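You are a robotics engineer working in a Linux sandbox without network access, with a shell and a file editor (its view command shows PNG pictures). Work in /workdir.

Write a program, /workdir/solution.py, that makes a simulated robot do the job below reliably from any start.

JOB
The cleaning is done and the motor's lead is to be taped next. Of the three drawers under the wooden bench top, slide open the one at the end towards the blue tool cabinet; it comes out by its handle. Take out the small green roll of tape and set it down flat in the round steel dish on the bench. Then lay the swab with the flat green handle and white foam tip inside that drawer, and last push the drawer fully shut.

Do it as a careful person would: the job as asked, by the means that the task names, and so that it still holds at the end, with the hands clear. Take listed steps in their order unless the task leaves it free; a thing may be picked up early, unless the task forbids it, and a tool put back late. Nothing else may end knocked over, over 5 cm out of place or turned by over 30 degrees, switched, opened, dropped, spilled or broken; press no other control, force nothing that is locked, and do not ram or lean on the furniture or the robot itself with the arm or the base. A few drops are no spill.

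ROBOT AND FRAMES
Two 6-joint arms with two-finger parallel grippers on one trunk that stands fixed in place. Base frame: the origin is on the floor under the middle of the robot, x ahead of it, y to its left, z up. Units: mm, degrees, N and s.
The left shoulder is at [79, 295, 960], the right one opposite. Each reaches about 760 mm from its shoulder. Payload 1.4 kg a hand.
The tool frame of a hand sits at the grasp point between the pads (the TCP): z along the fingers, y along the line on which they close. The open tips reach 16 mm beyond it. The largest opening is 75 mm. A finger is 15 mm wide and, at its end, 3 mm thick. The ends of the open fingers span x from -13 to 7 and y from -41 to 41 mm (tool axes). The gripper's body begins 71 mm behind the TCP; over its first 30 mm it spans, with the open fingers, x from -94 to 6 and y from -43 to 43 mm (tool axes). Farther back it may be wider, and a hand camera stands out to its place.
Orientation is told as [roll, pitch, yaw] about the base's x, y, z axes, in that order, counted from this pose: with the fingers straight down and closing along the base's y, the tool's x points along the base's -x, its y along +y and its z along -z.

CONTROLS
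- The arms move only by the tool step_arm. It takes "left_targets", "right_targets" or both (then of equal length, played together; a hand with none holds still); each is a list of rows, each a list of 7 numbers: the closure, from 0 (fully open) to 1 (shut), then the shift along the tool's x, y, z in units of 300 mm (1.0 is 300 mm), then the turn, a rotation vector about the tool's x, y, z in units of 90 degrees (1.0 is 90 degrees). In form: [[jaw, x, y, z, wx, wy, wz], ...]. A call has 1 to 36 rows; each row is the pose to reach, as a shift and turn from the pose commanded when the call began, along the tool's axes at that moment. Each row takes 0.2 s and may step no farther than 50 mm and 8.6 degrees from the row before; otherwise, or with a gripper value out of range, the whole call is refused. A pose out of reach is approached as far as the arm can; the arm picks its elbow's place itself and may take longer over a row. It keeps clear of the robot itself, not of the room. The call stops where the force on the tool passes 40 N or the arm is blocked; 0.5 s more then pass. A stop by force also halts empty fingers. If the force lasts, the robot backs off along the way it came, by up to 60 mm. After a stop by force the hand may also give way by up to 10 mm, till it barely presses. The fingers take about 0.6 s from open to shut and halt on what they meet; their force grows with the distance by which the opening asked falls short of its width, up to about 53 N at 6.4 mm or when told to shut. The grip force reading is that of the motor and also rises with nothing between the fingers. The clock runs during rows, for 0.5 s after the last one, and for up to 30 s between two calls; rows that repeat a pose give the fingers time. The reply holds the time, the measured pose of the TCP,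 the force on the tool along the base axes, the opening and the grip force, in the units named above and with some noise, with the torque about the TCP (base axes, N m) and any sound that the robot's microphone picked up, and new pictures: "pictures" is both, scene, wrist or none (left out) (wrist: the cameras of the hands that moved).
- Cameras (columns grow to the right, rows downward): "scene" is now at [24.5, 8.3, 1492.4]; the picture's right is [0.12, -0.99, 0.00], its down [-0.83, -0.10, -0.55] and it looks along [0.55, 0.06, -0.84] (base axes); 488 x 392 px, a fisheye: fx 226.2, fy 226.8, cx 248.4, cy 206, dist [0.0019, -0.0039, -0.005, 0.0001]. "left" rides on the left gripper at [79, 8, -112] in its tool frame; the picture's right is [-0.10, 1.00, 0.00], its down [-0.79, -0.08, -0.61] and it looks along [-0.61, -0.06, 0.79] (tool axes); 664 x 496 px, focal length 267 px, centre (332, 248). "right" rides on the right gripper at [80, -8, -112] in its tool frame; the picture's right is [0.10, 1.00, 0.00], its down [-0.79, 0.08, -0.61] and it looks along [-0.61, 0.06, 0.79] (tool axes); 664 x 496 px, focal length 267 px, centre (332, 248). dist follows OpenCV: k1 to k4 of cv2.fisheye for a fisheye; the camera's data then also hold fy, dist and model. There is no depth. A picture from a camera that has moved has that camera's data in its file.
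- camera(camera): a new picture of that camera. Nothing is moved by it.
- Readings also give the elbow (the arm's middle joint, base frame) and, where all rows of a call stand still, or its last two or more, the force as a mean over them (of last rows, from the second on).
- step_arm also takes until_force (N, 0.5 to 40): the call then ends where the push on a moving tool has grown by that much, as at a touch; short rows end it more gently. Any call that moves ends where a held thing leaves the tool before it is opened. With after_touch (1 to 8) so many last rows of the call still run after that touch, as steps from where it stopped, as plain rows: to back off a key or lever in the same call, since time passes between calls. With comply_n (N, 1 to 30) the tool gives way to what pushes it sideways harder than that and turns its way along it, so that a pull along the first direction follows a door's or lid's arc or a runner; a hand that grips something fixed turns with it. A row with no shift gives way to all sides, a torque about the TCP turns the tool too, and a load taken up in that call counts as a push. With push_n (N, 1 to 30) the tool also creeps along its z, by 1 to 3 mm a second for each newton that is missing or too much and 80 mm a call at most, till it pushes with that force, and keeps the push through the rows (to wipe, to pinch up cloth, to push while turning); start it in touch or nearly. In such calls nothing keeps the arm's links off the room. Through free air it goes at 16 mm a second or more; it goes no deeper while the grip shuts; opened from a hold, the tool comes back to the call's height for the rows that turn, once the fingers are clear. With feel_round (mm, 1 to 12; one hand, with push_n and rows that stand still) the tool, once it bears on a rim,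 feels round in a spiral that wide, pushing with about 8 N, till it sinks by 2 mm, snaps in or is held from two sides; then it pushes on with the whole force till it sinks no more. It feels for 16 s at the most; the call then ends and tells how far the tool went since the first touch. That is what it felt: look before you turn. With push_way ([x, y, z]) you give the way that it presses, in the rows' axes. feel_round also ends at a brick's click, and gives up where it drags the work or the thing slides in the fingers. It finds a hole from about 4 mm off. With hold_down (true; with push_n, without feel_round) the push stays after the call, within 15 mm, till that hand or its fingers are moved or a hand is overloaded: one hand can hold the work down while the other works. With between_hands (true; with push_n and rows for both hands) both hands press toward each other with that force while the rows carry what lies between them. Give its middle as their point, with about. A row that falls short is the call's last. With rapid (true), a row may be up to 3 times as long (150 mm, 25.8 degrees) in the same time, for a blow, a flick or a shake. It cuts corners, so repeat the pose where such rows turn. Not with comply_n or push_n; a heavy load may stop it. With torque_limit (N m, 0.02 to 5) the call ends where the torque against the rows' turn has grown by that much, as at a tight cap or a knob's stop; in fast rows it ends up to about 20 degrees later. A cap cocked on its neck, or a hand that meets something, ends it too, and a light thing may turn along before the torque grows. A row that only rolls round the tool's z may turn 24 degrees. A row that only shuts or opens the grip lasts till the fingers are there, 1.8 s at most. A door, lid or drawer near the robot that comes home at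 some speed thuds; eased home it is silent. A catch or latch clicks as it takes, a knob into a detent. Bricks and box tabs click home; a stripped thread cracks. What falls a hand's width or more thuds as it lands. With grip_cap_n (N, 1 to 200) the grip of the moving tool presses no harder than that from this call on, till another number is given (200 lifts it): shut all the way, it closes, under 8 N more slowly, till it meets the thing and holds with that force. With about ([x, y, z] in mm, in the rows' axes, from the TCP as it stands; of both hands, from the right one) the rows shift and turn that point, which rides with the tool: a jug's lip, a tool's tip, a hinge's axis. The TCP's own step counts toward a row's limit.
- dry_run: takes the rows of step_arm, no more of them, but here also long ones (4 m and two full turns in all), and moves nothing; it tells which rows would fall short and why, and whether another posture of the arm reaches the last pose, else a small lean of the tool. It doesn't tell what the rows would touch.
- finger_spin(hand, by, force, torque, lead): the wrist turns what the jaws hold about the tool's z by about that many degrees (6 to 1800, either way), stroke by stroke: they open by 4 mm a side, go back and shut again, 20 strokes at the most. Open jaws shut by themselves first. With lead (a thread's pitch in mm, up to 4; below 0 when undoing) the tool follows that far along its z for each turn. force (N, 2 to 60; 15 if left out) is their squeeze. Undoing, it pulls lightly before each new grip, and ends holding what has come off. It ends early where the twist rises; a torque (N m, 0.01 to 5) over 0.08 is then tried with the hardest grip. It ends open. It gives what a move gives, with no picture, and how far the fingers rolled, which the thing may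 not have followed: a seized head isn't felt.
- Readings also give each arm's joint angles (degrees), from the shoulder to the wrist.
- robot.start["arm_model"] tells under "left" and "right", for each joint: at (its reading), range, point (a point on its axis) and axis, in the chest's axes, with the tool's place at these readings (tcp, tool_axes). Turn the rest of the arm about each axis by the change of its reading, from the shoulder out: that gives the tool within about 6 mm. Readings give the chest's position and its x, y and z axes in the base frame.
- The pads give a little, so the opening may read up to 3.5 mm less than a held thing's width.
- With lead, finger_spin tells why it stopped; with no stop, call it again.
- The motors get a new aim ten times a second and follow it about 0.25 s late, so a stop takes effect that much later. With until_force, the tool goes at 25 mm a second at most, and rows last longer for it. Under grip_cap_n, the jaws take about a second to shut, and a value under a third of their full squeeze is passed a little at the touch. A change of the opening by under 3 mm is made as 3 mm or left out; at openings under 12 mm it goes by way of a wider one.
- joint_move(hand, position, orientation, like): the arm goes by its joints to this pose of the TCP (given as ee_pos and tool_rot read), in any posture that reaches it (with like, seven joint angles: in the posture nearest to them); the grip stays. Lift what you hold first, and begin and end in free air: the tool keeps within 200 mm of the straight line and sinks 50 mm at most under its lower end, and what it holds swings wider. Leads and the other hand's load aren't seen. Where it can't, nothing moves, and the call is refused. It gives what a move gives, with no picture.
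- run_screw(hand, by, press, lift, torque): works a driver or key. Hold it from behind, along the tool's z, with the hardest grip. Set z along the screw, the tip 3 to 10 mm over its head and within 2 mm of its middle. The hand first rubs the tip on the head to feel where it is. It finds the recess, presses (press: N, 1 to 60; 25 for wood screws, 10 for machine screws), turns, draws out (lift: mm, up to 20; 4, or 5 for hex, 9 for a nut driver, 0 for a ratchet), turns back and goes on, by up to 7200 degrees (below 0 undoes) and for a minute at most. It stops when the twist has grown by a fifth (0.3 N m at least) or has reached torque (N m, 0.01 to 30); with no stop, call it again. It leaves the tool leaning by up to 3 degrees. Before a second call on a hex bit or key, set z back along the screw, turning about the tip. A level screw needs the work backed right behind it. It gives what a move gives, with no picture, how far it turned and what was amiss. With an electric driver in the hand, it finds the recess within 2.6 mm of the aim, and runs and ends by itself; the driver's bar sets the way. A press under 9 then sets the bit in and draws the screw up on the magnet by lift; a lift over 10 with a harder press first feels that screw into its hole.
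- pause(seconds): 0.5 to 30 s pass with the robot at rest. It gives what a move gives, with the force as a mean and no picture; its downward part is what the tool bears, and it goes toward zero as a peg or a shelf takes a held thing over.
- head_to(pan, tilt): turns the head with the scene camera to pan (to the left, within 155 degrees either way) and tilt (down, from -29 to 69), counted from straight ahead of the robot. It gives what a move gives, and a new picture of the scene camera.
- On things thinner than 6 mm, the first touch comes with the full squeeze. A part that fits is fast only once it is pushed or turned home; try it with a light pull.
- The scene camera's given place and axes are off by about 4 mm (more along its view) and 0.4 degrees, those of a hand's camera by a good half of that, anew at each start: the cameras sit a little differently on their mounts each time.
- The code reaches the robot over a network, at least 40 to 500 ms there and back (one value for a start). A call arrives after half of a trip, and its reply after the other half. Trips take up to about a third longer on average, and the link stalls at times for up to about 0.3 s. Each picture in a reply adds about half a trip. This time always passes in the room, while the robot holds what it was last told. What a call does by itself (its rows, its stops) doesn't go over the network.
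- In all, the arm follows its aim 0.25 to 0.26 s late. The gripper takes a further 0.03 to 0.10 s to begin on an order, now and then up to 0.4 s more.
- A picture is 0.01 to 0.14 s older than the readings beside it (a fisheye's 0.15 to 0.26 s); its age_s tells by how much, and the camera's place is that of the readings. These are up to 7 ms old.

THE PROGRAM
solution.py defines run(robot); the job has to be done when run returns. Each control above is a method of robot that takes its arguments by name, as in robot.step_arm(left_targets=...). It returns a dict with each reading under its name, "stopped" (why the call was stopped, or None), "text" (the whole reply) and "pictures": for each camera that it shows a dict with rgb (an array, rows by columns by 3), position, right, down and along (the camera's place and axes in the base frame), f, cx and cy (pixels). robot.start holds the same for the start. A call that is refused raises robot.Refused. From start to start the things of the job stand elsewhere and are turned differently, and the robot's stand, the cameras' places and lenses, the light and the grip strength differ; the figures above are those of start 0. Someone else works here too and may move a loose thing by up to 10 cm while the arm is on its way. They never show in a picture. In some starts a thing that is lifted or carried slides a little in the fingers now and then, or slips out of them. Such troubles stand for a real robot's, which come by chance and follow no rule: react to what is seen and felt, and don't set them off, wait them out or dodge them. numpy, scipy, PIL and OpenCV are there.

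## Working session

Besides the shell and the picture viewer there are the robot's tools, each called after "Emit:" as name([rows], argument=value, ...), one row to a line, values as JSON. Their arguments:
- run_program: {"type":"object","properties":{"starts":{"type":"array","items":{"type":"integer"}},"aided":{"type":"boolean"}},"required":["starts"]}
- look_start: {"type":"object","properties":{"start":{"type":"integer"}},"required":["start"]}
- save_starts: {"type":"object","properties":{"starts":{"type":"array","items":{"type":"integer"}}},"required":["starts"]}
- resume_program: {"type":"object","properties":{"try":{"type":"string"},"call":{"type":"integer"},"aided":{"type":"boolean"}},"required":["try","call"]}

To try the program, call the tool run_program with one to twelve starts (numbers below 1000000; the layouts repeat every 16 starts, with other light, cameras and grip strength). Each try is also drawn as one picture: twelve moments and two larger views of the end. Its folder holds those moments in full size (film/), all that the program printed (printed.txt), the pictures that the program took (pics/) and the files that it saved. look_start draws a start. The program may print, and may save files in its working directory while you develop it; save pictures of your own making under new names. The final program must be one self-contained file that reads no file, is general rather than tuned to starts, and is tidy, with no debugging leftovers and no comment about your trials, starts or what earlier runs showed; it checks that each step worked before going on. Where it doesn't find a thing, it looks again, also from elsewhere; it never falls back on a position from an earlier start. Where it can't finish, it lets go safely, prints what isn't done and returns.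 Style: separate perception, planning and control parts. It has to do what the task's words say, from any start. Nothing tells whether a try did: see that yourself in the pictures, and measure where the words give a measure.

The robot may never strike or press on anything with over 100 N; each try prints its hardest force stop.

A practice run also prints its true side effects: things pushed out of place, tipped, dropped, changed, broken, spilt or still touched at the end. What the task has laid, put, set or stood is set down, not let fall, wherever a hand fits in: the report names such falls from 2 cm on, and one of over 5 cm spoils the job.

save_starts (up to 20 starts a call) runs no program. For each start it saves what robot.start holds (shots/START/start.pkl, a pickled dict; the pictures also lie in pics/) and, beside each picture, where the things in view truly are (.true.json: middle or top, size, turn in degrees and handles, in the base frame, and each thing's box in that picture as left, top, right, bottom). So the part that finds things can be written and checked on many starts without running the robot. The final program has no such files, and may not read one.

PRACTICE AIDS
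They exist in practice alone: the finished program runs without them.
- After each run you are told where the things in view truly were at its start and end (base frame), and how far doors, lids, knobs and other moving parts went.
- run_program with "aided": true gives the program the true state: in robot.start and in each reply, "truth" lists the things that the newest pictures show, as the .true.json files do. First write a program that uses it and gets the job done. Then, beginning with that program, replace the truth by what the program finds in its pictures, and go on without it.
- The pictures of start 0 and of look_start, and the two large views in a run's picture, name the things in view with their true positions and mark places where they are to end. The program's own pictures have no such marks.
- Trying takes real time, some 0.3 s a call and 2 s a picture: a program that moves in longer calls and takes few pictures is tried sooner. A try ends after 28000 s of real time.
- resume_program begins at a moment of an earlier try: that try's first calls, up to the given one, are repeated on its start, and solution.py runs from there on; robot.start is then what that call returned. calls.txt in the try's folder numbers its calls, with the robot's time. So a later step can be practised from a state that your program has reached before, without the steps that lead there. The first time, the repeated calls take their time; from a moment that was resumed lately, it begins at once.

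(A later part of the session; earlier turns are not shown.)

```bash
cd /workdir; cat src/10_base.py; cat src/60_job.py
```

```text
"""Open the bench drawer nearest the blue cabinet, put its green tape in the steel dish,
lay the green swab in the drawer and shut it.

Parts: geometry, robot model, perception, planning, control and the job itself.
The head's camera finds the bench and the things roughly. Before each grip and each
setting down in the dish, the camera of that hand finds them exactly. Each step is
checked by sight or by feel, and planned anew if it did not work out.

Lengths are in mm and angles in degrees, in the robot's base frame unless noted.
"""
from contextlib import suppress
from copy import copy
from dataclasses import dataclass, field, replace
from functools import cached_property
from itertools import product, takewhile
from typing import Callable

import cv2
import numpy as np
from scipy import ndimage, optimize
from scipy.spatial.transform import Rotation

# ======================================================================================
# The furniture and the things of the job
# ======================================================================================
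# Bench frame: the origin lies under the middle of the shut drawer's handle, u runs along
# the bench's front to the right of someone facing it, and v runs into the bench.

BENCH_TOP, BENCH_UNDERSIDE = 800.0, 760.0
BENCH_LENGTH, BENCH_DEPTH = 1400.0, 700.0
BENCH_EDGE = 20.0            # v of the top's front edge
BENCH_CLEAR_DEPTH = 440.0    # v beyond which tall equipment stands
DRAWER_PITCH = 421.0         # from one drawer's middle to the next
DRAWER_FRONT, DRAWER_PANEL = 36.5, 17.5
DRAWER_HALF, DRAWER_INNER_HALF = 208.0, 196.0
DRAWER_BOTTOM, DRAWER_FLOOR, DRAWER_RIM = 625.0, 667.5, 756.0
BENCH_CLUTTER_HEIGHT, DRAWER_CLUTTER_HEIGHT, ROLL_HEIGHT = 32.0, 62.0, 28.0
HANDLE_Z, HANDLE_HALF, HANDLE_RADIUS = 705.0, 66.0, 5.5
LABEL_Z, LABEL_HALF, FRONT_LOW = 737.5, (41.0, 10.0), 659.5

TAPE_RADIUS, TAPE_CORE, TAPE_HEIGHT = 31.0, 20.0, 19.0
DISH_RADIUS, DISH_FLOOR_RADIUS, DISH_HEIGHT, DISH_FLOOR = 55.0, 49.0, 27.0, 2.0
SWAB_HALF, SWAB_NECK = 61.5, 31.5      # from its middle to its ends and to its foam tip
SWAB_WIDTH, SWAB_HEIGHT = 12.0, 10.0   # of its handle
FOAM_WIDTH, FOAM_HEIGHT = 20.0, 14.0

SIDES = ("left", "right")
UP = np.array([0.0, 0.0, 1.0])


class Setback(Exception):
    """A step did not work out."""


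# ======================================================================================
# Geometry
# ======================================================================================

def unit(vector):
    vector = np.asarray(vector, float)
    return vector / np.linalg.norm(vector, axis=-1, keepdims=True)


def turn(axis, angle):
    """Rotation matrices about the x, y or z axis; angle may be an array."""
    angle = np.radians(np.asarray(angle, float))
    i = "xyz".index(axis)
    j, k = (i + 1) % 3, (i + 2) % 3
    matrix = np.zeros(angle.shape + (3, 3))
    matrix[..., i, i] = 1
    matrix[..., j, j] = matrix[..., k, k] = np.cos(angle)
    matrix[..., k, j] = np.sin(angle)
    matrix[..., j, k] = -np.sin(angle)
    return matrix


def direction(heading):
    """The level unit vector with this heading."""
    return turn("z", heading)[..., 0]


def heading_of(vector):
    return np.degrees(np.arctan2(vector[..., 1], vector[..., 0]))


def wrap(angle, period=360.0):
    return (angle + period / 2) % period - period / 2


def rotation_vector(matrix):
    return Rotation.from_matrix(matrix).as_rotvec(degrees=True)


def rotation_matrix(vector):
    return Rotation.from_rotvec(vector, degrees=True).as_matrix()


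FINGERS_DOWN = np.diag([-1.0, 1.0, -1.0])


def tool_axes(heading, tilt, bank=0.0):
    """Fingers tilted from straight down towards the heading; unless banked, they close level."""
    return turn("z", heading) @ turn("x", bank) @ turn("y", -np.asarray(tilt, float)) @ FINGERS_DOWN


@dataclass(frozen=True)
class Pose:
    position: np.ndarray
    axes: np.ndarray

    def shifted(self, shift):
        return Pose(self.position + shift, self.axes)

    def turned(self, rotation, pivot):
        return Pose(pivot + rotation @ (self.position - pivot), rotation @ self.axes)

    def place(self, points):
        """Points of this frame in the base frame."""
        return self.position + np.asarray(points, float) @ self.axes.T

    def relative_to(self, frame):
        return Pose((self.position - frame.position) @ frame.axes, frame.axes.T @ self.axes)

    def backed(self, distance):
        return self.shifted(-distance * self.axes[:, 2])

    def towards(self, other, fractions):
        """Positions and axes on the straight way to another pose."""
        fractions = np.asarray(fractions, float)[:, None]
        spin = rotation_vector(self.axes.T @ other.axes)
        return (self.position + fractions * (other.position - self.position),
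                self.axes @ rotation_matrix(fractions * spin))

    def gap(self, other):
        """Distance and angle to another pose."""
        return (np.linalg.norm(other.position - self.position),
                np.linalg.norm(rotation_vector(self.axes.T @ other.axes)))


@dataclass(frozen=True)
class Bench:
    """Where the bench stands, told by the drawer of the job."""
    origin: np.ndarray
    heading: float      # of v
    end: int = 1        # the drawer is at the right (1) or the left (-1) end

    @property
    def axes(self):
        return turn("z", self.heading - 90.0)

    @property
    def inward(self):
        return direction(self.heading)

    @property
    def span(self):
        """u of the top's left and right ends."""
        middle = -self.end * DRAWER_PITCH
        return middle - BENCH_LENGTH / 2, middle + BENCH_LENGTH / 2

    def to_base(self, points):
        return np.asarray(points, float) @ self.axes.T + self.origin

    def to_bench(self, points):
        return (np.asarray(points, float) - self.origin) @ self.axes

    def handle(self, opened):
        return self.to_base([0.0, -opened, HANDLE_Z])


# ======================================================================================
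# Robot model
# ======================================================================================
# A posture is [azimuth, shoulder, elbow, wrist pitch, wrist yaw, roll], with the same
# senses for both arms.

SHOULDER = {"left": np.array([60.0, 300.0, 960.0]), "right": np.array([60.0, -300.0, 960.0])}
SHOULDER_OFFSET, UPPER_ARM, ELBOW_OFFSET, FOREARM, WRIST_LINK = 20.0, 264.0, 60.0, 245.0, 74.0
WRIST_TO_TCP = np.array([44.0, 0.0, 166.3])
POSTURE_MIN = np.array([-146.0, -86.0, 2.0, -86.0, -86.0, -116.0])
POSTURE_MAX = np.array([146.0, 116.0, 173.0, 86.0, 86.0, 116.0])
FULL_OPENING, FINGERTIP = 75.0, 16.0
CAMERA_AT, CAMERA_AXIS = np.array([79.0, 0.0, -112.0]), np.array([-0.61, 0.0, 0.79])
PLATE = (np.array([-90.0, -445.0, 782.0]), np.array([176.0, 445.0, 872.0]))
MAST_AT, MAST_RADIUS, STAND_RADIUS = np.array([-30.0, 0.0]), 45.0, 70.0


def arm_frames(side, postures):
    """Joint centres, TCP and tool axes for postures (N, 6)."""
    azimuth, shoulder, elbow, pitch, yaw, roll = np.atleast_2d(postures).T
    radial = direction(azimuth)

    def along(angle):
        angle = np.radians(angle)[:, None]
        return np.sin(angle) * radial + np.cos(angle) * UP

    lean = shoulder + elbow + pitch
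    joints = {"shoulder": SHOULDER[side] + SHOULDER_OFFSET * radial}
    joints["elbow"] = joints["shoulder"] + UPPER_ARM * along(shoulder)
    joints["crook"] = joints["elbow"] + ELBOW_OFFSET * along(shoulder + elbow - 90)
    joints["pitch"] = joints["crook"] + FOREARM * along(shoulder + elbow)
    joints["wrist"] = joints["pitch"] + WRIST_LINK * along(lean)
    joints["motor"] = joints["wrist"] + 55.0 * along(lean - 90)
    axes = turn("z", azimuth) @ turn("y", lean) @ turn("x", -yaw) @ turn("z", roll)
    return joints, joints["wrist"] + axes @ WRIST_TO_TCP, axes


def pose_at(side, posture):
    _, positions, axes = arm_frames(side, posture)
    return Pose(positions[0], axes[0])


def upper_limits(postures):
    """The straighter the elbow, the less far the wrist bends down."""
    limits = np.broadcast_to(POSTURE_MAX, np.shape(postures)).copy()
    limits[..., 3] = np.minimum(limits[..., 3], 68.0 + 0.22 * np.asarray(postures)[..., 2])
    return limits


def solve_postures(side, positions, axes):
    """Postures for TCP poses, and the room left to the limits (below 0: out of reach)."""
    axes = np.reshape(axes, (-1, 3, 3))
    wrist = positions - axes @ WRIST_TO_TCP - SHOULDER[side]
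    azimuth = heading_of(wrist)
    local = turn("z", -azimuth) @ axes
    yaw = np.degrees(np.arcsin(np.clip(local[:, 1, 2], -1, 1)))
    lean = np.degrees(np.arctan2(local[:, 0, 2], local[:, 2, 2]))
    rest = turn("x", yaw) @ turn("y", -lean) @ local
    roll = heading_of(rest[:, :, 0])
    out = (np.hypot(wrist[:, 0], wrist[:, 1]) - SHOULDER_OFFSET
           - WRIST_LINK * np.sin(np.radians(lean)))
    up = wrist[:, 2] - WRIST_LINK * np.cos(np.radians(lean))
    span, lower = np.hypot(out, up), np.hypot(FOREARM, ELBOW_OFFSET)
    bend = np.arccos(np.clip((span**2 - UPPER_ARM**2 - lower**2) / (2 * UPPER_ARM * lower), -1, 1))
    shoulder = np.degrees(np.arctan2(out, up)
                          - np.arctan2(lower * np.sin(bend), UPPER_ARM + lower * np.cos(bend)))
    elbow = np.degrees(bend + np.arctan2(ELBOW_OFFSET, FOREARM))
    postures = np.stack([azimuth, shoulder, elbow, wrap(lean - shoulder - elbow), yaw, roll], 1)
    to_limits = np.minimum(postures - POSTURE_MIN, upper_limits(postures) - postures).min(1)
    return postures, np.minimum(2.0 * to_limits, UPPER_ARM + lower - span)


def posture_for(side, pose):
    return solve_postures(side, pose.position, pose.axes)[0][0]


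def room_at(side, pose):
    return solve_postures(side, pose.position, pose.axes)[1][0]


def bounded(postures, least_elbow=21.0):
    """Within the joints' ranges, and with the elbow not quite straight; bending it keeps the height."""
    bend = np.maximum(least_elbow - np.asarray(postures)[..., 2:3], 0)
    postures = postures + bend * [0.0, -0.5, 1.0, -0.5, 0.0, 0.0]
    return np.clip(postures, POSTURE_MIN - 1, upper_limits(postures) + 1)


def finger_balls(opening):
    """Balls (x, y, z, radius) in the tool frame along the edges of both fingers."""
    balls = []
    for rise in (2, 7, 13, 19, 26, 34, 44, 58, 74):
        thickness = 3.0 + 0.28 * rise
        radius = 1.5 + 0.04 * rise
        front, back = 6.0 - radius, -5.0 - 0.9 * rise + radius
        outline = ((front, radius), (front, thickness - radius), (back, radius),
                   ((front + back) / 2, 0.7 * thickness - radius))
        balls += [(x, sign * (opening / 2 + y), FINGERTIP - rise, radius)
                  for x, y in outline for sign in (-1, 1)]
    return np.array(balls)


def hand_balls(side):
    """Balls in the tool frame for the gripper's body and its camera."""
    camera_y = 8.0 if side == "left" else -8.0
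    balls = [(x, y, -86.0, 18.0) for x in (-78, -44, -10) for y in (-32, 0, 32)]
    balls += [(-44.0, 0.0, z, 34.0) for z in (-112, -138)]
    balls += [(x, camera_y, -122.0, 11.0) for x in (5, 25, 45, 62)]
    balls += [(80.0, camera_y, -114.0, 17.0)]
    return np.array(balls)


def arm_balls(joints):
    """Centres (N, M, 3) and radii of balls along the links; the upper arm comes first."""
    links = (("shoulder", "elbow", 6, 38.0), ("crook", "pitch", 7, 34.0),
             ("pitch", "motor", 2, 40.0), ("wrist", "motor", 2, 34.0))
    centres, radii = [], []
    for start, end, count, radius in links:
        share = np.linspace(0, 1, count)[:, None]
        centres.append(joints[start][:, None] * (1 - share) + joints[end][:, None] * share)
        radii += [radius] * count
    return np.concatenate(centres, 1), np.array(radii)


def place_balls(balls, positions, axes):
    return positions[:, None] + balls[:, :3] @ np.swapaxes(axes, 1, 2), balls[:, 3]


def body_balls(side, posture, opening=FULL_OPENING):
    """All balls of one arm in one posture."""
    joints, position, axes = arm_frames(side, posture)
    links, link_radii = arm_balls(joints)
    tool = np.vstack([hand_balls(side), finger_balls(opening)])
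    hand, hand_radii = place_balls(tool, position, axes)
    return np.vstack([links[0], hand[0]]), np.concatenate([link_radii, hand_radii])



# ======================================================================================
# The job
# ======================================================================================

AJAR = 40.0
SEEN_GAP = 2.5      # the most that a shut drawer may seem to stand out
FELT_GAP = 7.0      # the same if it was also felt to shut


@dataclass(frozen=True)
class Grip:
    """A thing in a hand: its pose in the tool frame, and where and how it was taken."""
    hold: Pose
    station: Station
    shift: np.ndarray
    skew: np.ndarray

    @property
    def thing(self):
        return self.station.thing

    @property
    def balls(self):
        return np.c_[self.hold.place(self.thing.balls[:, :3]), self.thing.balls[:, 3]]


class Job:
    """What is known of the room, and the steps of the job."""

    def __init__(self, robot):
        self.robot = robot
        self.troubles = (Setback, robot.Refused, ValueError)    # the last: no data to fit or choose from
        self.arms = {side: Arm(robot, side) for side in SIDES}
        self.camera_errors = {side: camera_error(robot.start["pictures"][side], arm.pose)
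                              for side, arm in self.arms.items()}
        dbg("CAMERAS", self.camera_errors)
        self.cast = np.zeros(3)
        self.head_shift = np.zeros(3)   # by which what the head sees is corrected
        self.bench = None
        self.opened = 0.0
        self.clutter = ()           # that of the bench top comes first, then that of the drawer
        self.decoys = []            # places of what looked like the tape while the drawer was shut
        self.dish = None
        self.mishaps = ()
        self.grip = None
        self.tried = []             # places at which a thing was sought in vain
        self.lost_at = []           # where the hand was when a thing slipped out of it
        self.lies_badly = False     # a close look showed the tape in the dish, but not flat
        self.home_push = 15.0       # grows with each try to shut the drawer
        self.shut_sight = None      # the stroke of the hand that saw the drawer shut, and what it saw

    # ---------------------------------------------------------------- moving about

    @property
    def world(self):
        return World({side: arm.posture for side, arm in self.arms.items()}, self.bench, self.opened,
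                     self.clutter, self.dish, self.mishaps)

    def go(self, arm, posture):
        """Moves an arm to a posture on a clear way, with what it holds."""
        load = self.grip.balls if self.grip and arm.is_loaded else None
        opening = max(arm.opening, arm.opening_asked)
        for margin in (32.0, 16.0):
            path = Router(self.world, arm.side, opening, load, margin).route(arm.posture, posture)
< truncated lines 372-484 >
...osition, self.dish) < TAPE_RADIUS and not self.lies_badly
        return pose.position[2] < DRAWER_RIM

    # ---------------------------------------------------------------- the drawer

    def sight_handle(self, stroke):
        """Brings a hand before the handle; tells by how much that lies off for this hand."""
        arm = self.arms[stroke.side]
        look = stroke.pose(self.bench, self.opened).backed(look_distance(self.opened))
        self.park()
        arm.opening_asked = FULL_OPENING
        self.go(arm, posture_for(arm.side, look))
        arm.reach(look, within=4.0, height_within=8.0)
        handle = Pose(self.bench.handle(self.opened), self.bench.axes)
        seen = sight(self.hand_view(arm), arm.pose, front_outline, Sighting(handle), spin=1.0)
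        if seen is None:
            raise Setback("the drawer's handle is not where it should be")
        dbg("HANDLE", (seen.pose.position - handle.position) @ self.bench.axes, rotation_vector(seen.skew))
        return seen.pose.position - handle.position

    def grip_handle(self, stroke):
        """Sights the handle, feels its way onto it and grips it."""
        arm, shift = self.arms[stroke.side], self.sight_handle(stroke)
        self.shut_sight = self.shut_sight or (stroke, shift)
        aim = stroke.pose(self.bench, self.opened).shifted(shift)
        arm.opening_asked = HANDLE_OPENING
        arm.reach(aim.backed(HANDLE_BACK_OFF), within=2.5)
        arm.way_out = [aim.backed(HANDLE_BACK_OFF)]
        arm.reach(aim.backed(20.0), within=4.0)
        for force in (16.0, 20.0, 24.0):
            if (aim.position - arm.pose.position) @ aim.axes[:, 2] > 1.0:
                arm.press(arm.lead(aim.backed(-3.0)), force)
        arm.set_opening(0.0)
        return arm

    def slide_drawer(self, stroke):
        """Slides the drawer by its handle to the stroke's goal; tells whether it was felt to shut.

        An arm that would be stretched at home leaves the last of the way to another grip."""
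        self.mishaps += (stroke.shut,)
        arm, inward = self.grip_handle(stroke), self.bench.inward
        home, felt_shut = arm.pose.shifted(self.opened * inward), False
        try:
            brisk = np.clip(stroke.goal, min(self.opened, AJAR), max(self.opened, *TRAVELS))
            self.drag(arm, home.shifted(-brisk * inward))
            if stroke.goal == FULL_TRAVEL:
                arm.press(arm.command.shifted(-36.0 * inward), 18.0, 1.4)
            elif not stroke.goal and (self.opened < 2 * AJAR or room_at(arm.side, home) > 8.0):
                felt_shut = self.ease_home(arm, home)
        finally:
            self.opened = max((home.position - arm.pose.position) @ inward, 0.0)
            if felt_shut:       # a light push keeps the opening fingers from drawing it out again
                arm.press(arm.pose.shifted(12.0 * inward), 30.0, 1.4)
            else:
                arm.ease_off()
            arm.set_opening(HANDLE_OPENING)
            arm.way_out = [arm.pose.backed(HANDLE_BACK_OFF).shifted(4.0 * UP)]
        return felt_shut

    def drag(self, arm, goal):
        """Takes the gripped drawer along, checking that it follows."""
        for _ in range(5):
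            if not arm.grips(2 * HANDLE_RADIUS):
                raise Setback("the fingers do not hold the drawer's handle")
            left = (goal.position - arm.pose.position) @ self.bench.inward
            if abs(left) < 8.0:
                return
            stop = goal.shifted((np.clip(left, -110, 110) - left) * self.bench.inward)
            arm.slide(arm.lead(stop), 15.0)
        if abs(left) > 50.0:
            raise Setback("the drawer sticks")

    def ease_home(self, arm, home):
        """Presses on slowly, harder each time; tells whether the drawer stands firm, about at home."""
        inward, least = self.bench.inward, self.home_push
        self.home_push = min(least + 4.0, 23.0)
        for force in np.minimum(least + 3.0 * np.arange(6), 29.0):
            before = arm.pose
            is_firm = arm.press(arm.command.shifted(50.0 * inward), float(force), 1.4)
            gained, left = np.diff([before.position, arm.pose.position, home.position], axis=0) @ inward
            if force > least and gained < 1.0 and left < 10.0:
                return is_firm
        return False

    def open_drawer(self):
        """Pulls the drawer out. Where head and hand differ about its place, it is taken between."""
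        self.move_drawer(plan_stroke(self.world, TRAVELS))
        stroke, shift = self.shut_sight
        self.head_shift = shift * [0.6, 0.6, 0.0]
        self.bench = replace(self.bench, origin=self.bench.origin + self.head_shift)
        self.shut_sight = stroke, shift - self.head_shift
        return True

    def move_drawer(self, stroke):
        dbg("STROKE", stroke.side, stroke.goal)
        self.clutter = self.clutter[:1]
        self.slide_drawer(stroke)
        self.mishaps = self.mishaps[:-1]

    def shut_drawer(self):
        """Pushes the drawer in; tells whether it is shut, as seen from where it was first seen shut."""
        self.park()
        self.clutter = self.clutter[:1]
        felt_shut = self.slide_drawer(plan_stroke(self.world, [0.0, self.opened / 2]))
        if self.opened > 25.0:
            raise Setback("the drawer is still ajar")
        self.opened = 0.0
        stroke, shift = self.shut_sight
        self.opened = max((shift - self.sight_handle(stroke)) @ self.bench.inward, 0.0)
        dbg("SHUT", self.opened, felt_shut)
        if self.opened > (FELT_GAP if felt_shut else SEEN_GAP):
            raise Setback("the drawer is still ajar")
        return True

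    # ---------------------------------------------------------------- the loose things

    def holder(self):
        """The arm that holds a thing, or None."""
        arm = self.grip and self.arms[self.grip.station.side]
        return arm if arm and arm.is_loaded else None

    def check_hold(self):
        if not self.holder():
            raise Setback(f"the {self.grip.thing.name} slipped out of the fingers")

    def bring(self, thing):
        """Moves a thing one leg towards its place; tells whether it is seen to lie there."""
        if not self.holder():
            if self.grip:
                hand = self.arms[self.grip.station.side].pose
                self.lost_at = [np.append(hand.position[:2], BENCH_TOP)]
            self.grip = None
            pose = self.locate(thing)
            dbg("LOCATED", thing.name, pose.position, heading_of(pose.axes[:, 0]), self.dish)
            if self.is_in_place(thing, pose):
                return True
            self.park()
            station = plan_taking(self.world, thing, pose)
            stroke = plan_access(self.world, thing, pose, station)
            if stroke:
                self.move_drawer(stroke)
                return False
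            self.tried.append(pose.position)
            if station is None:
                raise Setback(f"no arm can take the {thing.name} to its place")
            self.take(pose, station)
        arm = self.holder()
        arm.back_out()
        held = self.grip.thing if thing.is_round else replace(thing, gripped_at=self.grip.hold.position)
        station = Itinerary(self.world, held).setting(arm.side, self.grip.station.tilt)
        if station is None:
            self.mishaps += (self.grip.station.tool,)
            self.put_back(arm)
            raise Setback(f"the {arm.side} arm cannot bring the {thing.name} to its place")
        dbg("PUT", station)
        if station.is_goal and thing is TAPE:
            return self.set_in_dish(arm, station)
        self.set_down(arm, station)
        return False

    def sight_thing(self, arm, thing, expected, doubt):
        """A close look at a thing, which may lie flat or lean on something."""
        view = self.hand_view(arm)
        for lean in (0.0, 14.0):
            seen = sight(view, arm.pose, thing.outline, expected, doubt, thing.spin, lean)
            if seen and seen.pose.position[2] > expected.pose.position[2] - 22.0:
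                dbg("SEEN", thing.name, seen.pose.position, heading_of(seen.pose.axes[:, 0]), rotation_vector(seen.skew))
                return seen
        raise Setback(f"the {thing.name} is not where it was")

    def take(self, pose, station):
        """Sights a thing from above, comes down on it and grips it."""
        dbg("TAKE", station)
        thing, arm = station.thing, self.arms[station.side]
        arm.opening_asked = thing.opening
        self.go(arm, first_look(self.world, station, pose))
        self.mishaps += (station.tool,)
        seen = self.sight_thing(arm, thing, Sighting(pose), 1.0)
        aim, self.tried = taking_pose(station, pose, seen), []
        arm.reach(hovering(station, aim), within=8.0, height_within=20.0)
        arm.way_out = [hovering(station, aim)]
        for _ in range(4):
            arm.reach(aim.shifted(station.peek), within=2.0, height_within=6.0)
            seen = self.sight_thing(arm, thing, seen, 0.6)
            aim = taking_pose(station, pose, seen)
            if radial_distance(aim.position + station.peek, arm.pose.position) < 5.0:
                break
        above = aim.shifted(thing.headroom * UP)
        arm.reach(above, within=5.0, height_within=10.0)
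        arm.way_out = [hovering(station, aim), above]
        short = arm.lower(aim, beyond=10.0, near=thing.headroom)
        spot = (station.place - pose.position) @ pose.axes
        offset = seen.as_seen_from(arm.pose).relative_to(arm.pose).place(spot)
        dbg("OFFSET", short, offset)
        aside = abs(offset[1] - thing.gripped_at[1])
        if aside > (thing.opening - thing.width) / 2 + 3.0 or (short or 0.0) > thing.rest + 3.0:
            raise Setback(f"the fingers came down beside the {thing.name}")
        if arm.is_borne:
            arm.ease_off()
        arm.set_opening(0.0)
        if not arm.grips(thing.width, thing.widest):
            arm.set_opening(thing.opening)
            raise Setback(f"the fingers missed the {thing.name}")
        lying = straightened(pose, station)
        tool = Pose(station.place - station.tool.axes @ thing.centred(offset), station.tool.axes)
        self.grip = Grip(lying.relative_to(tool), replace(station, place=lying.position),
                         seen.pose.position - pose.position, seen.skew)
        self.mishaps, self.lost_at, self.lies_badly = self.mishaps[:-1], [], False

    def carry(self, arm, pose):
        self.check_hold()
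        self.go(arm, posture_for(arm.side, pose))
        self.check_hold()
        arm.way_out = [arm.pose]

    def put_back(self, arm):
        arm.back_out()
        self.set_down(arm, self.grip.station)

    def set_down(self, arm, station):
        """Sets the held thing down; near where it was taken, the hand is read as much amiss as there."""
        grip = self.grip
        near = np.linalg.norm(station.place - grip.station.place) < 200.0
        shift, skew = (grip.shift, grip.skew) if near else (np.zeros(3), np.eye(3))
        aim = setting_pose(station, grip.hold, shift, skew)
        self.carry(arm, hovering(station, aim))
        self.mishaps += (station.tool,)
        arm.reach(within_reach(arm.side, aim.shifted(STRAIGHT_RISE * UP)), within=4.0, height_within=8.0)
        arm.way_out.append(arm.pose)
        self.lower_and_release(arm, aim, 30.0)
        self.mishaps = self.mishaps[:-1]

    def lower_and_release(self, arm, aim, doubt):
        """Lowers the held thing until it is borne, which has to be about at the aim, and lets go."""
        self.check_hold()
        short = arm.lower(aim, beyond=doubt + 10.0)
        dbg("LOWERED", short)
        if short is None or short > doubt:
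            raise Setback(f"the {self.grip.thing.name} did not come to rest at its place")
        arm.ease_off()
        arm.set_opening(max(self.grip.thing.width, arm.opening) + RELEASE_GAP + 4.0)
        self.grip = None
        arm.back_out()

    def sight_dish(self, arm, expected):
        """The dish, or None; the same picture tells how the tape now sits in the hand."""
        picture, tool = self.hand_picture(arm), arm.pose
        hold = sight_held(hand_view(picture, tool, arm.opening), tool, self.grip.thing, self.grip.hold)
        self.grip = replace(self.grip, hold=hold or self.grip.hold)
        load = self.grip.hold.place(TAPE_SOLID)
        seen = search_dish(hand_view(picture, tool, arm.opening, load), tool, expected)
        dbg("DISH", hold and (hold.position, rotation_vector(tool.axes @ hold.axes)), seen and (seen.pose.position, rotation_vector(seen.skew)))
        return seen

    def follow_dish(self, seen):
        """Takes up where the dish has been moved to."""
        def from_head():
            return find_dish([self.head_view(self.head_picture(heading_of(self.dish), 50))], self.bench)

        dish = seen.pose if seen else from_head()
        if dish is None:
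            self.park()
            dish = from_head()
        if dish is None:
            raise Setback("the dish is not where it was")
        self.dish = np.append(dish.position[:2], BENCH_TOP)

    def set_in_dish(self, arm, station):
        """Sets the tape in the dish, unless that has moved; tells whether it is seen to lie there."""
        seen = Sighting(Pose(self.dish, np.eye(3)))

        def aim():
            return setting_pose(station, self.grip.hold, seen.pose.position - self.dish, seen.skew)

        self.carry(arm, hovering(station, aim()))
        self.mishaps += (station.tool,)
        for look in range(5):
            seen = self.sight_dish(arm, seen)
            if seen is None or radial_distance(seen.pose.position, self.dish) > 40.0:
                arm.back_out()
                self.follow_dish(seen)
                return False
            above = above_dish(station, aim())
            if look and radial_distance(above.position, arm.pose.position) < 6.0:
                break
            arm.reach(above, within=2.5, height_within=6.0)
        arm.way_out = [hovering(station, aim()), arm.pose]
        self.lower_and_release(arm, aim(), 14.0)
        verdict = tape_in_dish(self.hand_view(arm), arm.pose, seen)
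        self.lies_badly = verdict is False
        return bool(verdict)


def run(robot):
    job = Job(robot)
    steps = [("find the drawer", job.survey, 2),
             ("open the drawer", job.open_drawer, 4),
             ("set the tape in the dish", lambda: job.bring(TAPE), 12),
             ("lay the swab in the drawer", lambda: job.bring(SWAB), 12),
             ("shut the drawer", job.shut_drawer, 8)]
    try:
        while steps:
            job.insist(*steps[0][1:])
            steps.pop(0)
        outcome = "Done: the tape is in the dish, and the swab is in the shut drawer."
    except Setback as setback:
        outcome = f"Gave up because {setback}. Not done: {'; '.join(step[0] for step in steps)}."
    job.withdraw()
    print(outcome)
```

```bash
cd /workdir; sed -n 268,465p src/20_perception.py
```

```text
                    heading=bench.heading + np.degrees(np.arctan(slopes.flat[best])))
    end = bench.span[bench.end > 0]
    top = TopView(views, bench, (end - 70, end + 70), (BENCH_EDGE + 20, 380), BENCH_TOP, 2.0)
    profile = np.ma.median(np.ma.masked_invalid(lit_wood(top)), 0).filled(np.nan)
    fall = np.nan_to_num(-bench.end * ndimage.gaussian_filter1d(profile, 2.0, order=1))
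    shift = top.u[0, fall.argmax()] - end if fall.max() > 1.0 else 0.0
    return replace(bench, origin=bench.to_base([shift, 0, 0]))


def find_opening(view, bench, expected):
    """How far the drawer stands out, by the edge of its dark blue front against the floor, or None.

    That is the outermost of the edges; the rim makes another against the drawer's inside."""
    front = DRAWER_FRONT - expected
    height = FRONT_LOW if bench.to_bench(view.position)[1] < front else DRAWER_RIM
    top = TopView([view], bench, (-170, 170), (front - 50, front + 50), height, 2.0)
    fall = -ndimage.gaussian_filter1d(top.light + 2 * np.minimum(top.warmth, 0), 2.0, axis=0, order=1)
    profile = np.where(np.isfinite(fall).mean(1) > 0.25, np.ma.median(np.ma.masked_invalid(fall), 1), 0)
    edges = (profile == ndimage.maximum_filter1d(profile, 13)) & (profile > max(0.06, profile.max() / 2))
    return DRAWER_FRONT + 2.0 - top.v[edges.argmax(), 0] if edges.any() else None


# ======================================================================================
# Perception: the things and the clutter, from the head's camera
# ======================================================================================
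# A thing's pose has its origin in the middle of where it is gripped. The swab's x points
# to its foam tip. The dish's origin is under its middle.

def bench_top_view(views, bench, height):
    return TopView(views, bench, bench.span, (BENCH_EDGE, BENCH_CLEAR_DEPTH + 120), BENCH_TOP + height)


def drawer_top_view(views, bench, opened, height):
    """The drawer's floor, as far as it is pulled out from under the bench top."""
    front = DRAWER_FRONT + DRAWER_PANEL - opened
    return TopView(views, bench, (-DRAWER_INNER_HALF, DRAWER_INNER_HALF),
                   (front, max(BENCH_EDGE + 40, front + 30)), DRAWER_FLOOR + height)


def find_dish(views, bench):
    """The pose of a grey disc of the dish's size with wood all round it, or None."""
    top = bench_top_view(views, bench, DISH_HEIGHT)
    grey = ramp(top.warmth, 0.27, 0.1) * ramp(top.warmth, -0.6, -0.35)
    dull = ramp(top.green, 0.25, 0.12)
    score = (top.mean_under(np.maximum(grey * dull, 0.5 * (1 - dull)), annulus(33, DISH_RADIUS - 3), 80)
             - top.mean_under(1 - ramp(top.warmth, 0.1, 0.27), annulus(62, 78), 80, 0.35))
    merit, place = top.peak(score)
    return Pose(place - DISH_HEIGHT * UP, np.eye(3)) if merit > 0.45 else None


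def green_share(top, full):
    """How green each place is, from 0 to 1; yellow does not count."""
    return ramp(top.green, 0.08, full) * ramp(top.warmth, 0.75, 0.5)


def green_patches(top):
    """Small top views around each green patch."""
    labels, _ = ndimage.label(ndimage.binary_opening(green_share(top, 0.22) > 0.5))
    margin = int(60 / top.step)
    return [top.cropped(tuple(slice(max(side.start - margin, 0), side.stop + margin) for side in box))
            for box in ndimage.find_objects(labels)]


def tape_match(top):
    """The merit and pose of the best green ring."""
    green = green_share(top, 0.25)
    sides = [top.mean_under(green, sector(17, TAPE_RADIUS, angle), 50, 0.3)
             for angle in range(0, 360, 60)]
    score = (0.5 * np.min(sides, 0) + 0.5 * np.mean(sides, 0)
             - 0.8 * top.mean_under(green, annulus(42, 50), 50, 0.2)
             - 0.2 * top.mean_under(green, annulus(0, 9), 50))
    merit, place = top.peak(score)
    return merit, Pose(place, np.eye(3))


def swab_match(top):
    """The merit and pose of the best green strip with a white end."""
    green = green_share(top, 0.35)
    around = np.nan_to_num(top.mean_under(top.light, annulus(22, 36), 36, 0.2), nan=9.0)
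    white = ramp(top.light - around, 0.0, 0.3) * ramp(top.warmth, 0.3, 0.15) * (1 - green)
    marks = np.linspace(-SWAB_HALF, SWAB_NECK, 4)
    best = (-np.inf, None)
    for angle in range(0, 360, 5):
        def under(evidence, *sizes):
            return top.mean_under(evidence, strip(*sizes, angle), 80, 0.3)
        thirds = [under(green, start, end, 0, 4.5) for start, end in zip(marks, marks[1:])]
        score = (0.5 * np.min(thirds, 0) + 0.5 * np.mean(thirds, 0)
                 - 1.5 * under(green, -SWAB_HALF, SWAB_NECK, 16, 24)
                 + 0.4 * np.nan_to_num(under(white, SWAB_NECK + 3, SWAB_HALF - 3, 0, 7)))
        if np.nan_to_num(score, nan=-1.0).max() > best[0]:
            merit, place = top.peak(score)
            best = merit, Pose(place, top.bench.axes @ turn("z", angle))
    return best


def find_likenesses(thing, views, bench, opened=0.0, strictness=1.0):
    """Poses of all that looks like a thing, on the bench top or in the drawer; the best comes first."""
    tops = [bench_top_view(views, bench, thing.seen_at)]
    tops += [drawer_top_view(views, bench, opened, thing.seen_at)] if opened else []
    matches = [thing.match(patch) for top in tops for patch in green_patches(top)]
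    return [pose.shifted((thing.rest - thing.seen_at) * UP)
            for merit, pose in sorted(matches, key=lambda match: -match[0])
            if merit > strictness * thing.least_match]


def find_thing(thing, view, bench, opened, decoys):
    """Likely poses of the tape or the swab; decoys are places of what only looks like it."""
    return [pose for pose in find_likenesses(thing, [view], bench, opened)
            if all(np.linalg.norm(pose.position - decoy) > 58.0 for decoy in decoys)]


@dataclass(frozen=True)
class Clutter:
    """Things on a level surface: the distance to them at each place, and their height."""
    top_view: TopView
    covered: np.ndarray
    height: float
    shift: np.ndarray = 0.0     # of the surface since it was seen

    @cached_property
    def distances(self):
        if not self.covered.any():
            return np.full(self.covered.shape, 1000.0)
        return self.top_view.step * (ndimage.distance_transform_edt(~self.covered)
                                     - ndimage.distance_transform_edt(self.covered))

    def distance(self, points):
        nearest, beyond = self.top_view.look_up(self.distances, points - self.shift)
        outside = beyond > self.top_view.step
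        sideways = np.where(outside, np.hypot(np.maximum(nearest, 0), beyond), nearest)
        return column_distance(sideways, points[..., 2] - self.height)

    def is_in_sight(self, points, radius):
        """Whether the surface was seen all round these points."""
        top = self.top_view
        return top.look_up(top.step * ndimage.distance_transform_edt(top.seen), points)[0] > radius

    def without(self, points, reach):
        """Leaves out the patch around these points of a thing."""
        cleared = np.min([radial_distance(self.top_view.points, point) for point in points], 0) < reach
        return replace(self, covered=ndimage.binary_opening(self.covered & ~cleared))


def filled(mask):
    """A mask without specks, gaps and holes."""
    return ndimage.binary_fill_holes(ndimage.binary_closing(
        np.pad(ndimage.binary_opening(mask), 3), iterations=2))[3:-3, 3:-3]


def bench_clutter(views, bench):
    """Whatever on the bench top does not look like the wood around it."""
    top = bench_top_view(views, bench, 5.0)
    wood = np.nan_to_num(woodenness(top)) > 0.5
    weight = ndimage.gaussian_filter(np.float32(wood), 15.0)[..., None] + 1e-6
    usual = ndimage.gaussian_filter(np.where(wood[..., None], top.colours, 0), (15.0, 15.0, 0)) / weight
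    odd = (np.abs(top.colours - usual) / [0.5, 0.2, 0.13]).max(-1) > 1
    left, right = bench.span
    inside = (top.v > BENCH_EDGE + 14) & (top.u > left + 14) & (top.u < right - 14)
    return Clutter(top, filled(odd & inside), BENCH_TOP + BENCH_CLUTTER_HEIGHT)


def drawer_clutter(views, bench, opened):
    """What is darker than the drawer's floor or of another colour; a blue roll of tape is low."""
    top = drawer_top_view(views, bench, opened, 8.0)
    front = top.v[0, 0]
    inside = (np.abs(top.u) < DRAWER_INNER_HALF - 35) & (top.v > front + 25)
    middle = inside & top.seen & (top.v < front + 170)
    if not middle.any():
        return ()
    change = cv2.blur(top.colours, (3, 3)) - np.median(top.colours[middle], 0)
    dark = change[..., LIGHT] < -0.55
    odd = inside & (dark | (np.abs(change[..., WARMTH]) > 0.24) | (np.abs(change[..., GREEN]) > 0.075))
    blue = (change[..., WARMTH] < -0.12) & (change[..., GREEN] < -0.03) & ~dark
    merit, middle = top.peak(top.mean_under(blue, annulus(42, 54), 54))
    roll = radial_distance(top.points, middle) < (78.0 if merit > 0.5 else 0.0)
    tall = ndimage.binary_opening(filled(odd & ~roll), iterations=3)
    return (Clutter(top, filled(odd & roll), DRAWER_FLOOR + ROLL_HEIGHT),
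            Clutter(top, tall, DRAWER_FLOOR + DRAWER_CLUTTER_HEIGHT))


# ======================================================================================
# Perception: close looks, from a hand's camera
# ======================================================================================
# An outline is a set of points of a thing, their outward directions in the picture, and
# a rule that tells how much a pixel looks like that part of the thing. The poses found
# are where the hand has to be read to meet the thing, whatever the arm's own errors.

FREEDOMS, DROOP_LEVER = 9, 260.0


def outward(pixels):
    """Unit normals of a closed line of pixels."""
    normals = unit((np.roll(pixels, -1, 0) - np.roll(pixels, 1, 0))[:, ::-1] * [1, -1] + 1e-9)
    return normals * np.sign(np.sum(normals * (pixels - pixels.mean(0))))


def silhouette(view, pose, solid, count):
    """Points on the outline of a convex body, closer together where it bends."""
```

```bash
cd /workdir; sed -n 60,185p src/60_job.py; cat dev/replay.py; cat dev/logs.py; cat dev/stage_a.py dev/stage.py
```

```text
    def go(self, arm, posture):
        """Moves an arm to a posture on a clear way, with what it holds."""
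        load = self.grip.balls if self.grip and arm.is_loaded else None
        opening = max(arm.opening, arm.opening_asked)
        for margin in (32.0, 16.0):
            path = Router(self.world, arm.side, opening, load, margin).route(arm.posture, posture)
            if path is not None:
                return arm.travel(path)
        raise Setback(f"the {arm.side} arm has no clear way")

    def park(self, azimuth=130.0):
        """Draws both arms in and aside, out of the head's view."""
        for arm in self.arms.values():
            arm.back_out()
        for side, arm in self.arms.items():
            if np.abs(arm.posture - parked(side, azimuth)).max() > 6.0:
                self.go(arm, parked(side, azimuth))

    def insist(self, step, tries):
        """Repeats a step until it tells that its aim is met."""
        reason = "the step does not come to an end"
        for _ in range(tries):
            try:
                if step():
                    return
            except self.troubles as trouble:
                reason = str(trouble)
        raise Setback(reason)

    def withdraw(self):
        """Sets down what a hand still holds and draws the arms in, as far as that can be done."""
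        with suppress(*self.troubles):
            if self.holder():
                self.put_back(self.holder())
        with suppress(*self.troubles):
            if self.holder():
                self.lower_and_release(self.holder(), self.holder().pose.shifted(-150.0 * UP), 150.0)
        with suppress(*self.troubles):
            self.park()

    # ---------------------------------------------------------------- looking

    def head_picture(self, pan, tilt):
        return self.robot.head_to(pan=float(pan), tilt=float(tilt))["pictures"]["scene"]

    def head_view(self, picture):
        return scene_view(picture, self.cast, self.world.postures, self.head_shift)

    def hand_picture(self, arm):
        picture = arm.picture()
        error = arm.pose.axes @ self.camera_errors[arm.side]
        return {**picture, "position": picture["position"] - error}

    def hand_view(self, arm):
        return hand_view(self.hand_picture(arm), arm.pose, arm.opening)

    def survey(self):
        """Finds the bench, and at which of its ends the blue cabinet stands."""
        views = []
        for azimuth, pans in ((130.0, (0, 75, -75)), (60.0, (150, -150)), (95.0, (-40, 40, 115, -115))):
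            self.park(azimuth)
            pictures = [self.head_picture(pan, 45) for pan in pans]
            self.cast = self.cast if views else colour_cast(pictures)
            views += [self.head_view(picture) for picture in pictures]
            bench = find_bench(views)
            cabinet = bench and find_cabinet(views, bench)
            if cabinet is not None:
                self.bench = sharpen_bench(views, bench_towards(bench, cabinet))
                self.clutter = (bench_clutter(views, self.bench),)
                likenesses = find_likenesses(TAPE, views, self.bench, strictness=0.6)
                self.decoys = [pose.position for pose in likenesses]
                dbg("DECOYS", self.decoys)
                return True
        raise Setback("the bench or the blue cabinet is not to be seen")

    def vantage_views(self):
        """Views of the work place: from the head, with the arms here and there, then from the hands."""
        pan = heading_of(self.bench.to_base([-50.0 * self.bench.end, 60.0, 0.0]))
        for azimuth, aside in ((130.0, 0.0), (130.0, 35.0), (130.0, -35.0), (90.0, 0.0)):
            self.park(azimuth)
            yield self.head_view(self.head_picture(pan + aside, 55))
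        places = self.bench.to_base([[0.0, 130.0 - self.opened, DRAWER_FLOOR], [0.0, 200.0, BENCH_TOP],
                                     [-250.0 * self.bench.end, 200.0, BENCH_TOP]])
        for place in [*self.lost_at, *places]:
            self.park()
            lookout = plan_lookout(self.world, place)
            if lookout:
                arm = self.arms[lookout[0]]
                self.go(arm, lookout[1])
                yield self.hand_view(arm).hide_horizon()

    def locate(self, thing):
        """Finds a thing and the dish anew, with all that lies around them."""
        def tries_at(pose):
            return sum(radial_distance(pose.position, place) < 30.0 for place in self.tried)

        views, found, dish = [], [], None
        for view in self.vantage_views():
            views.append(view)
            if len(views) == 1:
                self.opened = find_opening(view, self.bench, self.opened) or self.opened
                dbg("OPENED", self.opened)
            dish = dish or find_dish([view], self.bench)
            self.dish = dish.position if dish else self.dish
            decoys = self.decoys if thing is TAPE else [self.dish]
            found += find_thing(thing, view, self.bench, self.opened, decoys)
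            if min(map(tries_at, found), default=2) < 2 and (dish or thing is not TAPE):
                break
        if not found or self.dish is None:
            raise Setback(f"the {'dish' if found else thing.name} is not to be seen")
        pose = min(found, key=tries_at)
        patches = (bench_clutter(views, self.bench).without([self.dish], DISH_RADIUS + 36.0),
                   *drawer_clutter(views, self.bench, self.opened))
        self.clutter = tuple(patch.without(pose.place(thing.balls[:, :3]), 26.0) for patch in patches)
        return pose

    def is_in_place(self, thing, pose):
        if thing is TAPE:
            return radial_distance(pose.position, self.dish) < TAPE_RADIUS and not self.lies_badly
        return pose.position[2] < DRAWER_RIM

    # ---------------------------------------------------------------- the drawer

    def sight_handle(self, stroke):
        """Brings a hand before the handle; tells by how much that lies off for this hand."""
"""rebuild the Job's state from a logged run: replay(run, n) -> job after locate on head picture n"""
from data import *
import re
class Fake:
    Refused=RuntimeError
    def __init__(s,L): s.start=L[0][2]
def postures_at(L,n):
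    r=[r for t,kw,r in L if kw.get('n')==n][0]
    out={}
    for sd in S.SIDES:
        a=S.Arm(Fake(L),sd);a.reply=r;out[sd]=a.posture
    return r,out
def heads(L): return [kw['n'] for t,kw,r in L if t=='head_to']
def survey(L):
    ns=heads(L)[:3];pics=[postures_at(L,n)[0]['pictures']['scene'] for n in ns];cast=S.colour_cast(pics)
    views=[S.scene_view(p,cast,postures_at(L,n)[1]) for p,n in zip(pics,ns)]
    b=S.find_bench(views);b=S.sharpen_bench(views,S.bench_towards(b,S.find_cabinet(views,b)));return cast,b
def believed_opened(L,b):
    calls=[(kw,r) for t,kw,r in L if t=='step_arm']
    i=[k for k,(kw,r) in enumerate(calls) if 'grip_cap_n' in kw][:2]
    sd='left' if 'left_targets' in calls[i[0]][0] else 'right'
    j=i[1]-2
    return (np.array(calls[i[0]][1][sd+'_ee_pos'])-calls[j][1][sd+'_ee_pos'])@b.inward,sd
def view(L,n,cast):
    r,q=postures_at(L,n);return S.scene_view(r['pictures']['scene'],cast,q)
def world(L,n,cast,b,opened,thing):
    v=view(L,n,cast);dish=S.find_dish([v],b).position
    pose=S.find_thing(thing,v,b,opened,[dish] if thing is S.SWAB else [])
    pose=[p for p in pose if thing is S.SWAB or p.position[2]<760 or b.to_bench(p.position)[0]>-600][0]
    patches=(S.bench_clutter([v],b).without([dish],S.DISH_RADIUS+36.),*S.drawer_clutter([v],b,opened))
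    cl=tuple(p.without(pose.place(thing.balls[:,:3]),26.) for p in patches)
    return S.World(S.PARKED,b,opened,cl,dish),pose
import pickle,glob,sys,numpy as np,cv2
def log(path): return pickle.load(open(path+'/log.pkl','rb'))
def pics(L,tag):
    return [(p,r,c) for t,kw,r in L if t==tag for c,p in r.get('pictures',{}).items()]
def bgr(p): return np.ascontiguousarray(p['rgb'][...,::-1])
STAGE=[(152,88),(110,88),(70,88)]

def _stage(job):
    pose=job.locate(TAPE);job.park();b=job.bench;W=job.world
    for u,v in STAGE:
        target=b.to_base([u,v-job.opened,677.]);back=b.axes@[-14.*(u>135),16.*(v<100),0]
        best=None
        for g in OTHER_GRIPS[TAPE]:
            takes=taking_stations(W,g,pose);puts=Stations(W,g,target,HEADINGS)
            sl=Itinerary(W,g).slant_costs(TILTS)
            onward=(sl+puts.cost.min(1)[:,None,:]).min(2)
            t=takes.cheapest(onward[:,None])
            if np.isfinite(t.cost) and (best is None or t.cost<best[0].cost):
                oa=np.where(np.array(SIDES)==t.side,0,np.inf)[:,None,None]
                best=t,puts.cheapest(oa+Itinerary(W,g).slant_costs(t.tilt))
        if best: break
    else: print('not staged');return
    t,p=best;print('staging at',u,v);job.take(pose,t);arm=job.holder();arm.back_out();g=job.grip
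    aim=setting_pose(p,g.hold,g.shift,g.skew);a0=within_reach(arm.side,aim.shifted(back))
    job.carry(arm,hovering(p,a0));arm.reach(a0.shifted(35*UP),within=4,height_within=8);arm.reach(a0.shifted(7*UP),within=3,height_within=4)
    arm.reach(aim.shifted(7*UP),within=2,height_within=4);arm.way_out=[hovering(p,aim),aim.shifted(35*UP)]
    job.lower_and_release(arm,aim,30.);dbg('STAGED')
_od=Job.open_drawer
def _open(job):
    r=_od(job)
    try: _stage(job)
    except Setback as e: print('staging failed',e)
    return r
Job.open_drawer=_open
```

```bash
cd /workdir; cat dev/data.py dev/ed.py dev/build.sh dev/devsol.sh dev/show.sh; for s in 35 36 39; do grep -n "OPENED\|STAGED\|staging\|LOCATED\|DECOYS" runs/035_start$s/printed.txt | head -12; echo; done
```

```text
import sys;sys.path.insert(0,'/workdir/dev')
import glob,numpy as np,cv2
from logs import *
from mont import mont
import sol as S
from scipy.spatial.transform import Rotation
np.set_printoptions(precision=1,suppress=True,linewidth=200)
def runs(pat='00[58]'): return sorted(glob.glob(f'/workdir/runs/{pat}_start*'),key=lambda d:int(d.split('start')[-1]))
def truth_at(L,i):
    th={}
    for t,kw,r in L[:i+1]:
        for x in r.get('truth',[]) or []: th[x['name']]=x
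    return th
def shots(L,tag):
    """(picture, truth so far, last readings)"""
    out=[];last=L[0][2]
    for i,(t,kw,r) in enumerate(L):
        if 'left_ee_pos' in r: last=r
        if t==tag:
            for c,p in r.get('pictures',{}).items(): out.append((p,truth_at(L,i),last,c))
    return out
def pose(r,side): return S.Pose(np.array(r[side+'_ee_pos']),Rotation.from_euler('xyz',r[side+'_tool_rot'],degrees=True).as_matrix()@S.FINGERS_DOWN)
def bench_of(th):
    d=th['right bench drawer'];h=np.array(d['handles'][0]);a=np.array(d['axis']);a/=np.linalg.norm(a);h=h-a*d['now'];h[2]=0
    return S.Bench(h,float(S.heading_of(-a)))
def sub(path, a, b):
    s=open(path).read(); assert s.count(a)==1,(path,a,s.count(a)); open(path,'w').write(s.replace(a,b))
B,P,N,C,J=['/workdir/src/'+n for n in ('10_base.py','20_perception.py','30_plan.py','50_control.py','60_job.py')]
#!/bin/bash
cd /workdir; (cat src/*.py; echo; echo 'def dbg(*a): pass'; echo 'PARKED={s:parked(s) for s in SIDES}') > dev/sol.py
#!/bin/bash
cd /workdir; dev/build.sh; cat src/*.py dev/spy.py "$@" dev/harness.py > solution.py
#!/bin/bash
# usage: show.sh run [from] [to]   (truth lines only where they change)
f=/workdir/runs/$1/dbg.txt
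awk -v a=${2:-0} -v b=${3:-9999} '/^#/{n=substr($1,2)+0} /^     T/{k=$2 $3; if($2=="drawer")k="d"; if(last[k]==$0)next; last[k]=$0} n>=a&&n<=b' $f | sed "s/{'grip_cap_n': 30.0}/CAP/; s/(the readings are from.*//; s/joint_move.*/joint_move/; s/, / /g; s/insulating //; s/steel parts //; s/foam //" | cut -c1-200
1:staging at 152 88

1:staging at 152 88

1:staging at 70 88
```

```bash
cd /workdir; dev/build.sh; for s in 35 36 39; do grep -n "OPENED\|STAGED\|staging\|LOCATED\|DECOYS" runs/035_start$s/dbg.txt | head -8; echo; done; dev/show.sh 035_start35 55 90
```

```text
32:DECOYS [array([366.5, 786.5, 809.5])]
113:OPENED 304.78
286:STAGED
297:OPENED 298.78
419:OPENED 298.78
541:OPENED 296.78
663:OPENED 298.78
785:OPENED 296.78

32:DECOYS [array([388.9, 875.9, 809.5])]
125:OPENED 291.35
340:STAGED
356:OPENED 289.35
478:OPENED 289.35
600:OPENED 289.35
722:OPENED 289.35
844:OPENED 289.35

32:DECOYS [array([465.4, 808.1, 809.5])]
129:OPENED 289.46
302:STAGED
318:OPENED 287.46
440:OPENED 287.46
562:OPENED 287.46
684:OPENED 287.46
806:OPENED 287.46

#55 t=136.7 r n=1 p=[561.5 -239.5 685.3] F=[-4.8 1.4 7.3] o=15.7 g=32.1   
     T drawer 302.3
     T tape [541.0 -252.0 678.0] 140.0 2
LOWERED -0.26
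#56 t=138.0 r n=2 p=[561.6 -238.7 686.8] F=[-0.1 0.2 0.7] o=15.7 g=31.5   
     T tape [541.0 -252.0 679.0] 140.0 2
#57 t=139.7 r n=3 p=[558.4 -239.8 686.9] F=[-1.1 1.1 0.7] o=26.6 g=0.0 CAP  
     T drawer 299.9
     T tape [542.0 -251.0 677.0] 140.0 0
#58 t=141.6 r n=5 p=[558.5 -240.5 718.8] F=[5.9 2.9 -3.1] o=26.7 g=0.0   
     T tape [540.0 -251.0 677.0] 140.0 0
#59 t=143.5 r n=5 p=[563.5 -240.9 779.1] F=[-1.1 -0.5 -2.9] o=26.7 g=0.0   
STAGED
#60 t=153.5 r n=32 p=[-121.2 -518.5 1004.4] F=[1.8 1.9 -2.2] o=26.7 g=0.0   
#61 head_to {'pan': 8.818265882936034 'tilt': 55.0} 
OPENED 298.78
#62 head_to {'pan': 43.81826588293603 'tilt': 55.0} 
#63 head_to {'pan': -26.181734117063968 'tilt': 55.0} 
#64 t=163.0 l n=10 p=[59.5 583.4 1004.6] F=[-2.0 1.4 0.8] o=75.0 g=0.0   
#65 t=165.9 r n=10 p=[58.8 -582.5 1004.1] F=[-0.3 4.2 -2.7] o=26.7 g=0.0   
#66 head_to {'pan': 8.818265882936034 'tilt': 55.0} 
#67 t=171.0 l n=10 p=[-120.0 516.6 1003.3] F=[4.4 -2.7 -2.4] o=75.0 g=0.1   
#68 t=173.9 r n=10 p=[-121.3 -517.5 1003.7] F=[-1.2 -1.2 1.6] o=26.7 g=0.1   
#69 t=181.1 l n=29 p=[519.9 172.0 939.1] F=[-3.3 1.4 -0.9] o=75.0 g=0.0   
#70 t=184.2 l n=10 p=[423.1 -56.5 917.7] F=[-8.2 8.5 -2.5] o=75.0 g=0.0   
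#71 pause t=186.3 [423.2 -56.6 917.7] [-4.6 5.0 -1.0] [-121.7 -517.4 1003.7] [1.7 1.0 -0.5]
#72 camera {'camera': 'left'} 
#73 t=194.6 l n=33 p=[-19.9 614.6 994.1] F=[-1.8 7.1 2.7] o=75.0 g=0.1   
#74 t=196.9 l n=7 p=[-124.3 520.6 1001.7] F=[-1.9 3.9 2.3] o=75.0 g=0.1   
#75 t=205.5 l n=36 p=[664.2 188.4 921.2] F=[-7.1 1.7 0.5] o=75.0 g=0.1   
#76 t=206.8 l n=2 p=[665.3 175.6 922.3] F=[2.9 0.5 2.0] o=75.0 g=0.1   
#77 pause t=208.8 [665.3 175.4 921.9] [-3.3 0.8 0.5] [-122.1 -517.4 1003.7] [-0.1 1.2 -0.2]
#78 camera {'camera': 'left'} 
#79 t=217.7 l n=36 p=[-118.7 531.4 998.2] F=[-0.6 0.7 0.3] o=75.0 g=0.0   
#80 t=218.9 l n=2 p=[-124.2 521.6 1000.4] F=[-1.5 3.0 1.9] o=75.0 g=0.1   
#81 t=226.3 l n=30 p=[555.2 335.4 915.8] F=[-6.5 -0.1 -0.9] o=75.0 g=0.0   
#82 pause t=228.4 [555.3 335.3 915.8] [-6.7 -0.2 -1.3] [-122.3 -517.5 1003.7] [0.5 0.0 -0.1]
#83 camera {'camera': 'left'} 
SETBACK the tape is not to be seen
#84 t=235.2 l n=26 p=[-120.4 518.7 1003.3] F=[3.1 -2.1 -2.1] o=75.0 g=0.1   
#85 head_to {'pan': 8.818265882936034 'tilt': 55.0} 
OPENED 298.78
#86 head_to {'pan': 43.81826588293603 'tilt': 55.0} 
#87 head_to {'pan': -26.181734117063968 'tilt': 55.0} 
#88 t=244.7 l n=10 p=[59.3 583.1 1004.6] F=[0.2 -5.5 -2.9] o=75.0 g=0.0   
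#89 t=247.5 r n=10 p=[58.5 -584.1 1004.1] F=[-0.5 1.4 -1.2] o=26.7 g=0.0   
#90 head_to {'pan': 8.818265882936034 'tilt': 55.0} 
```

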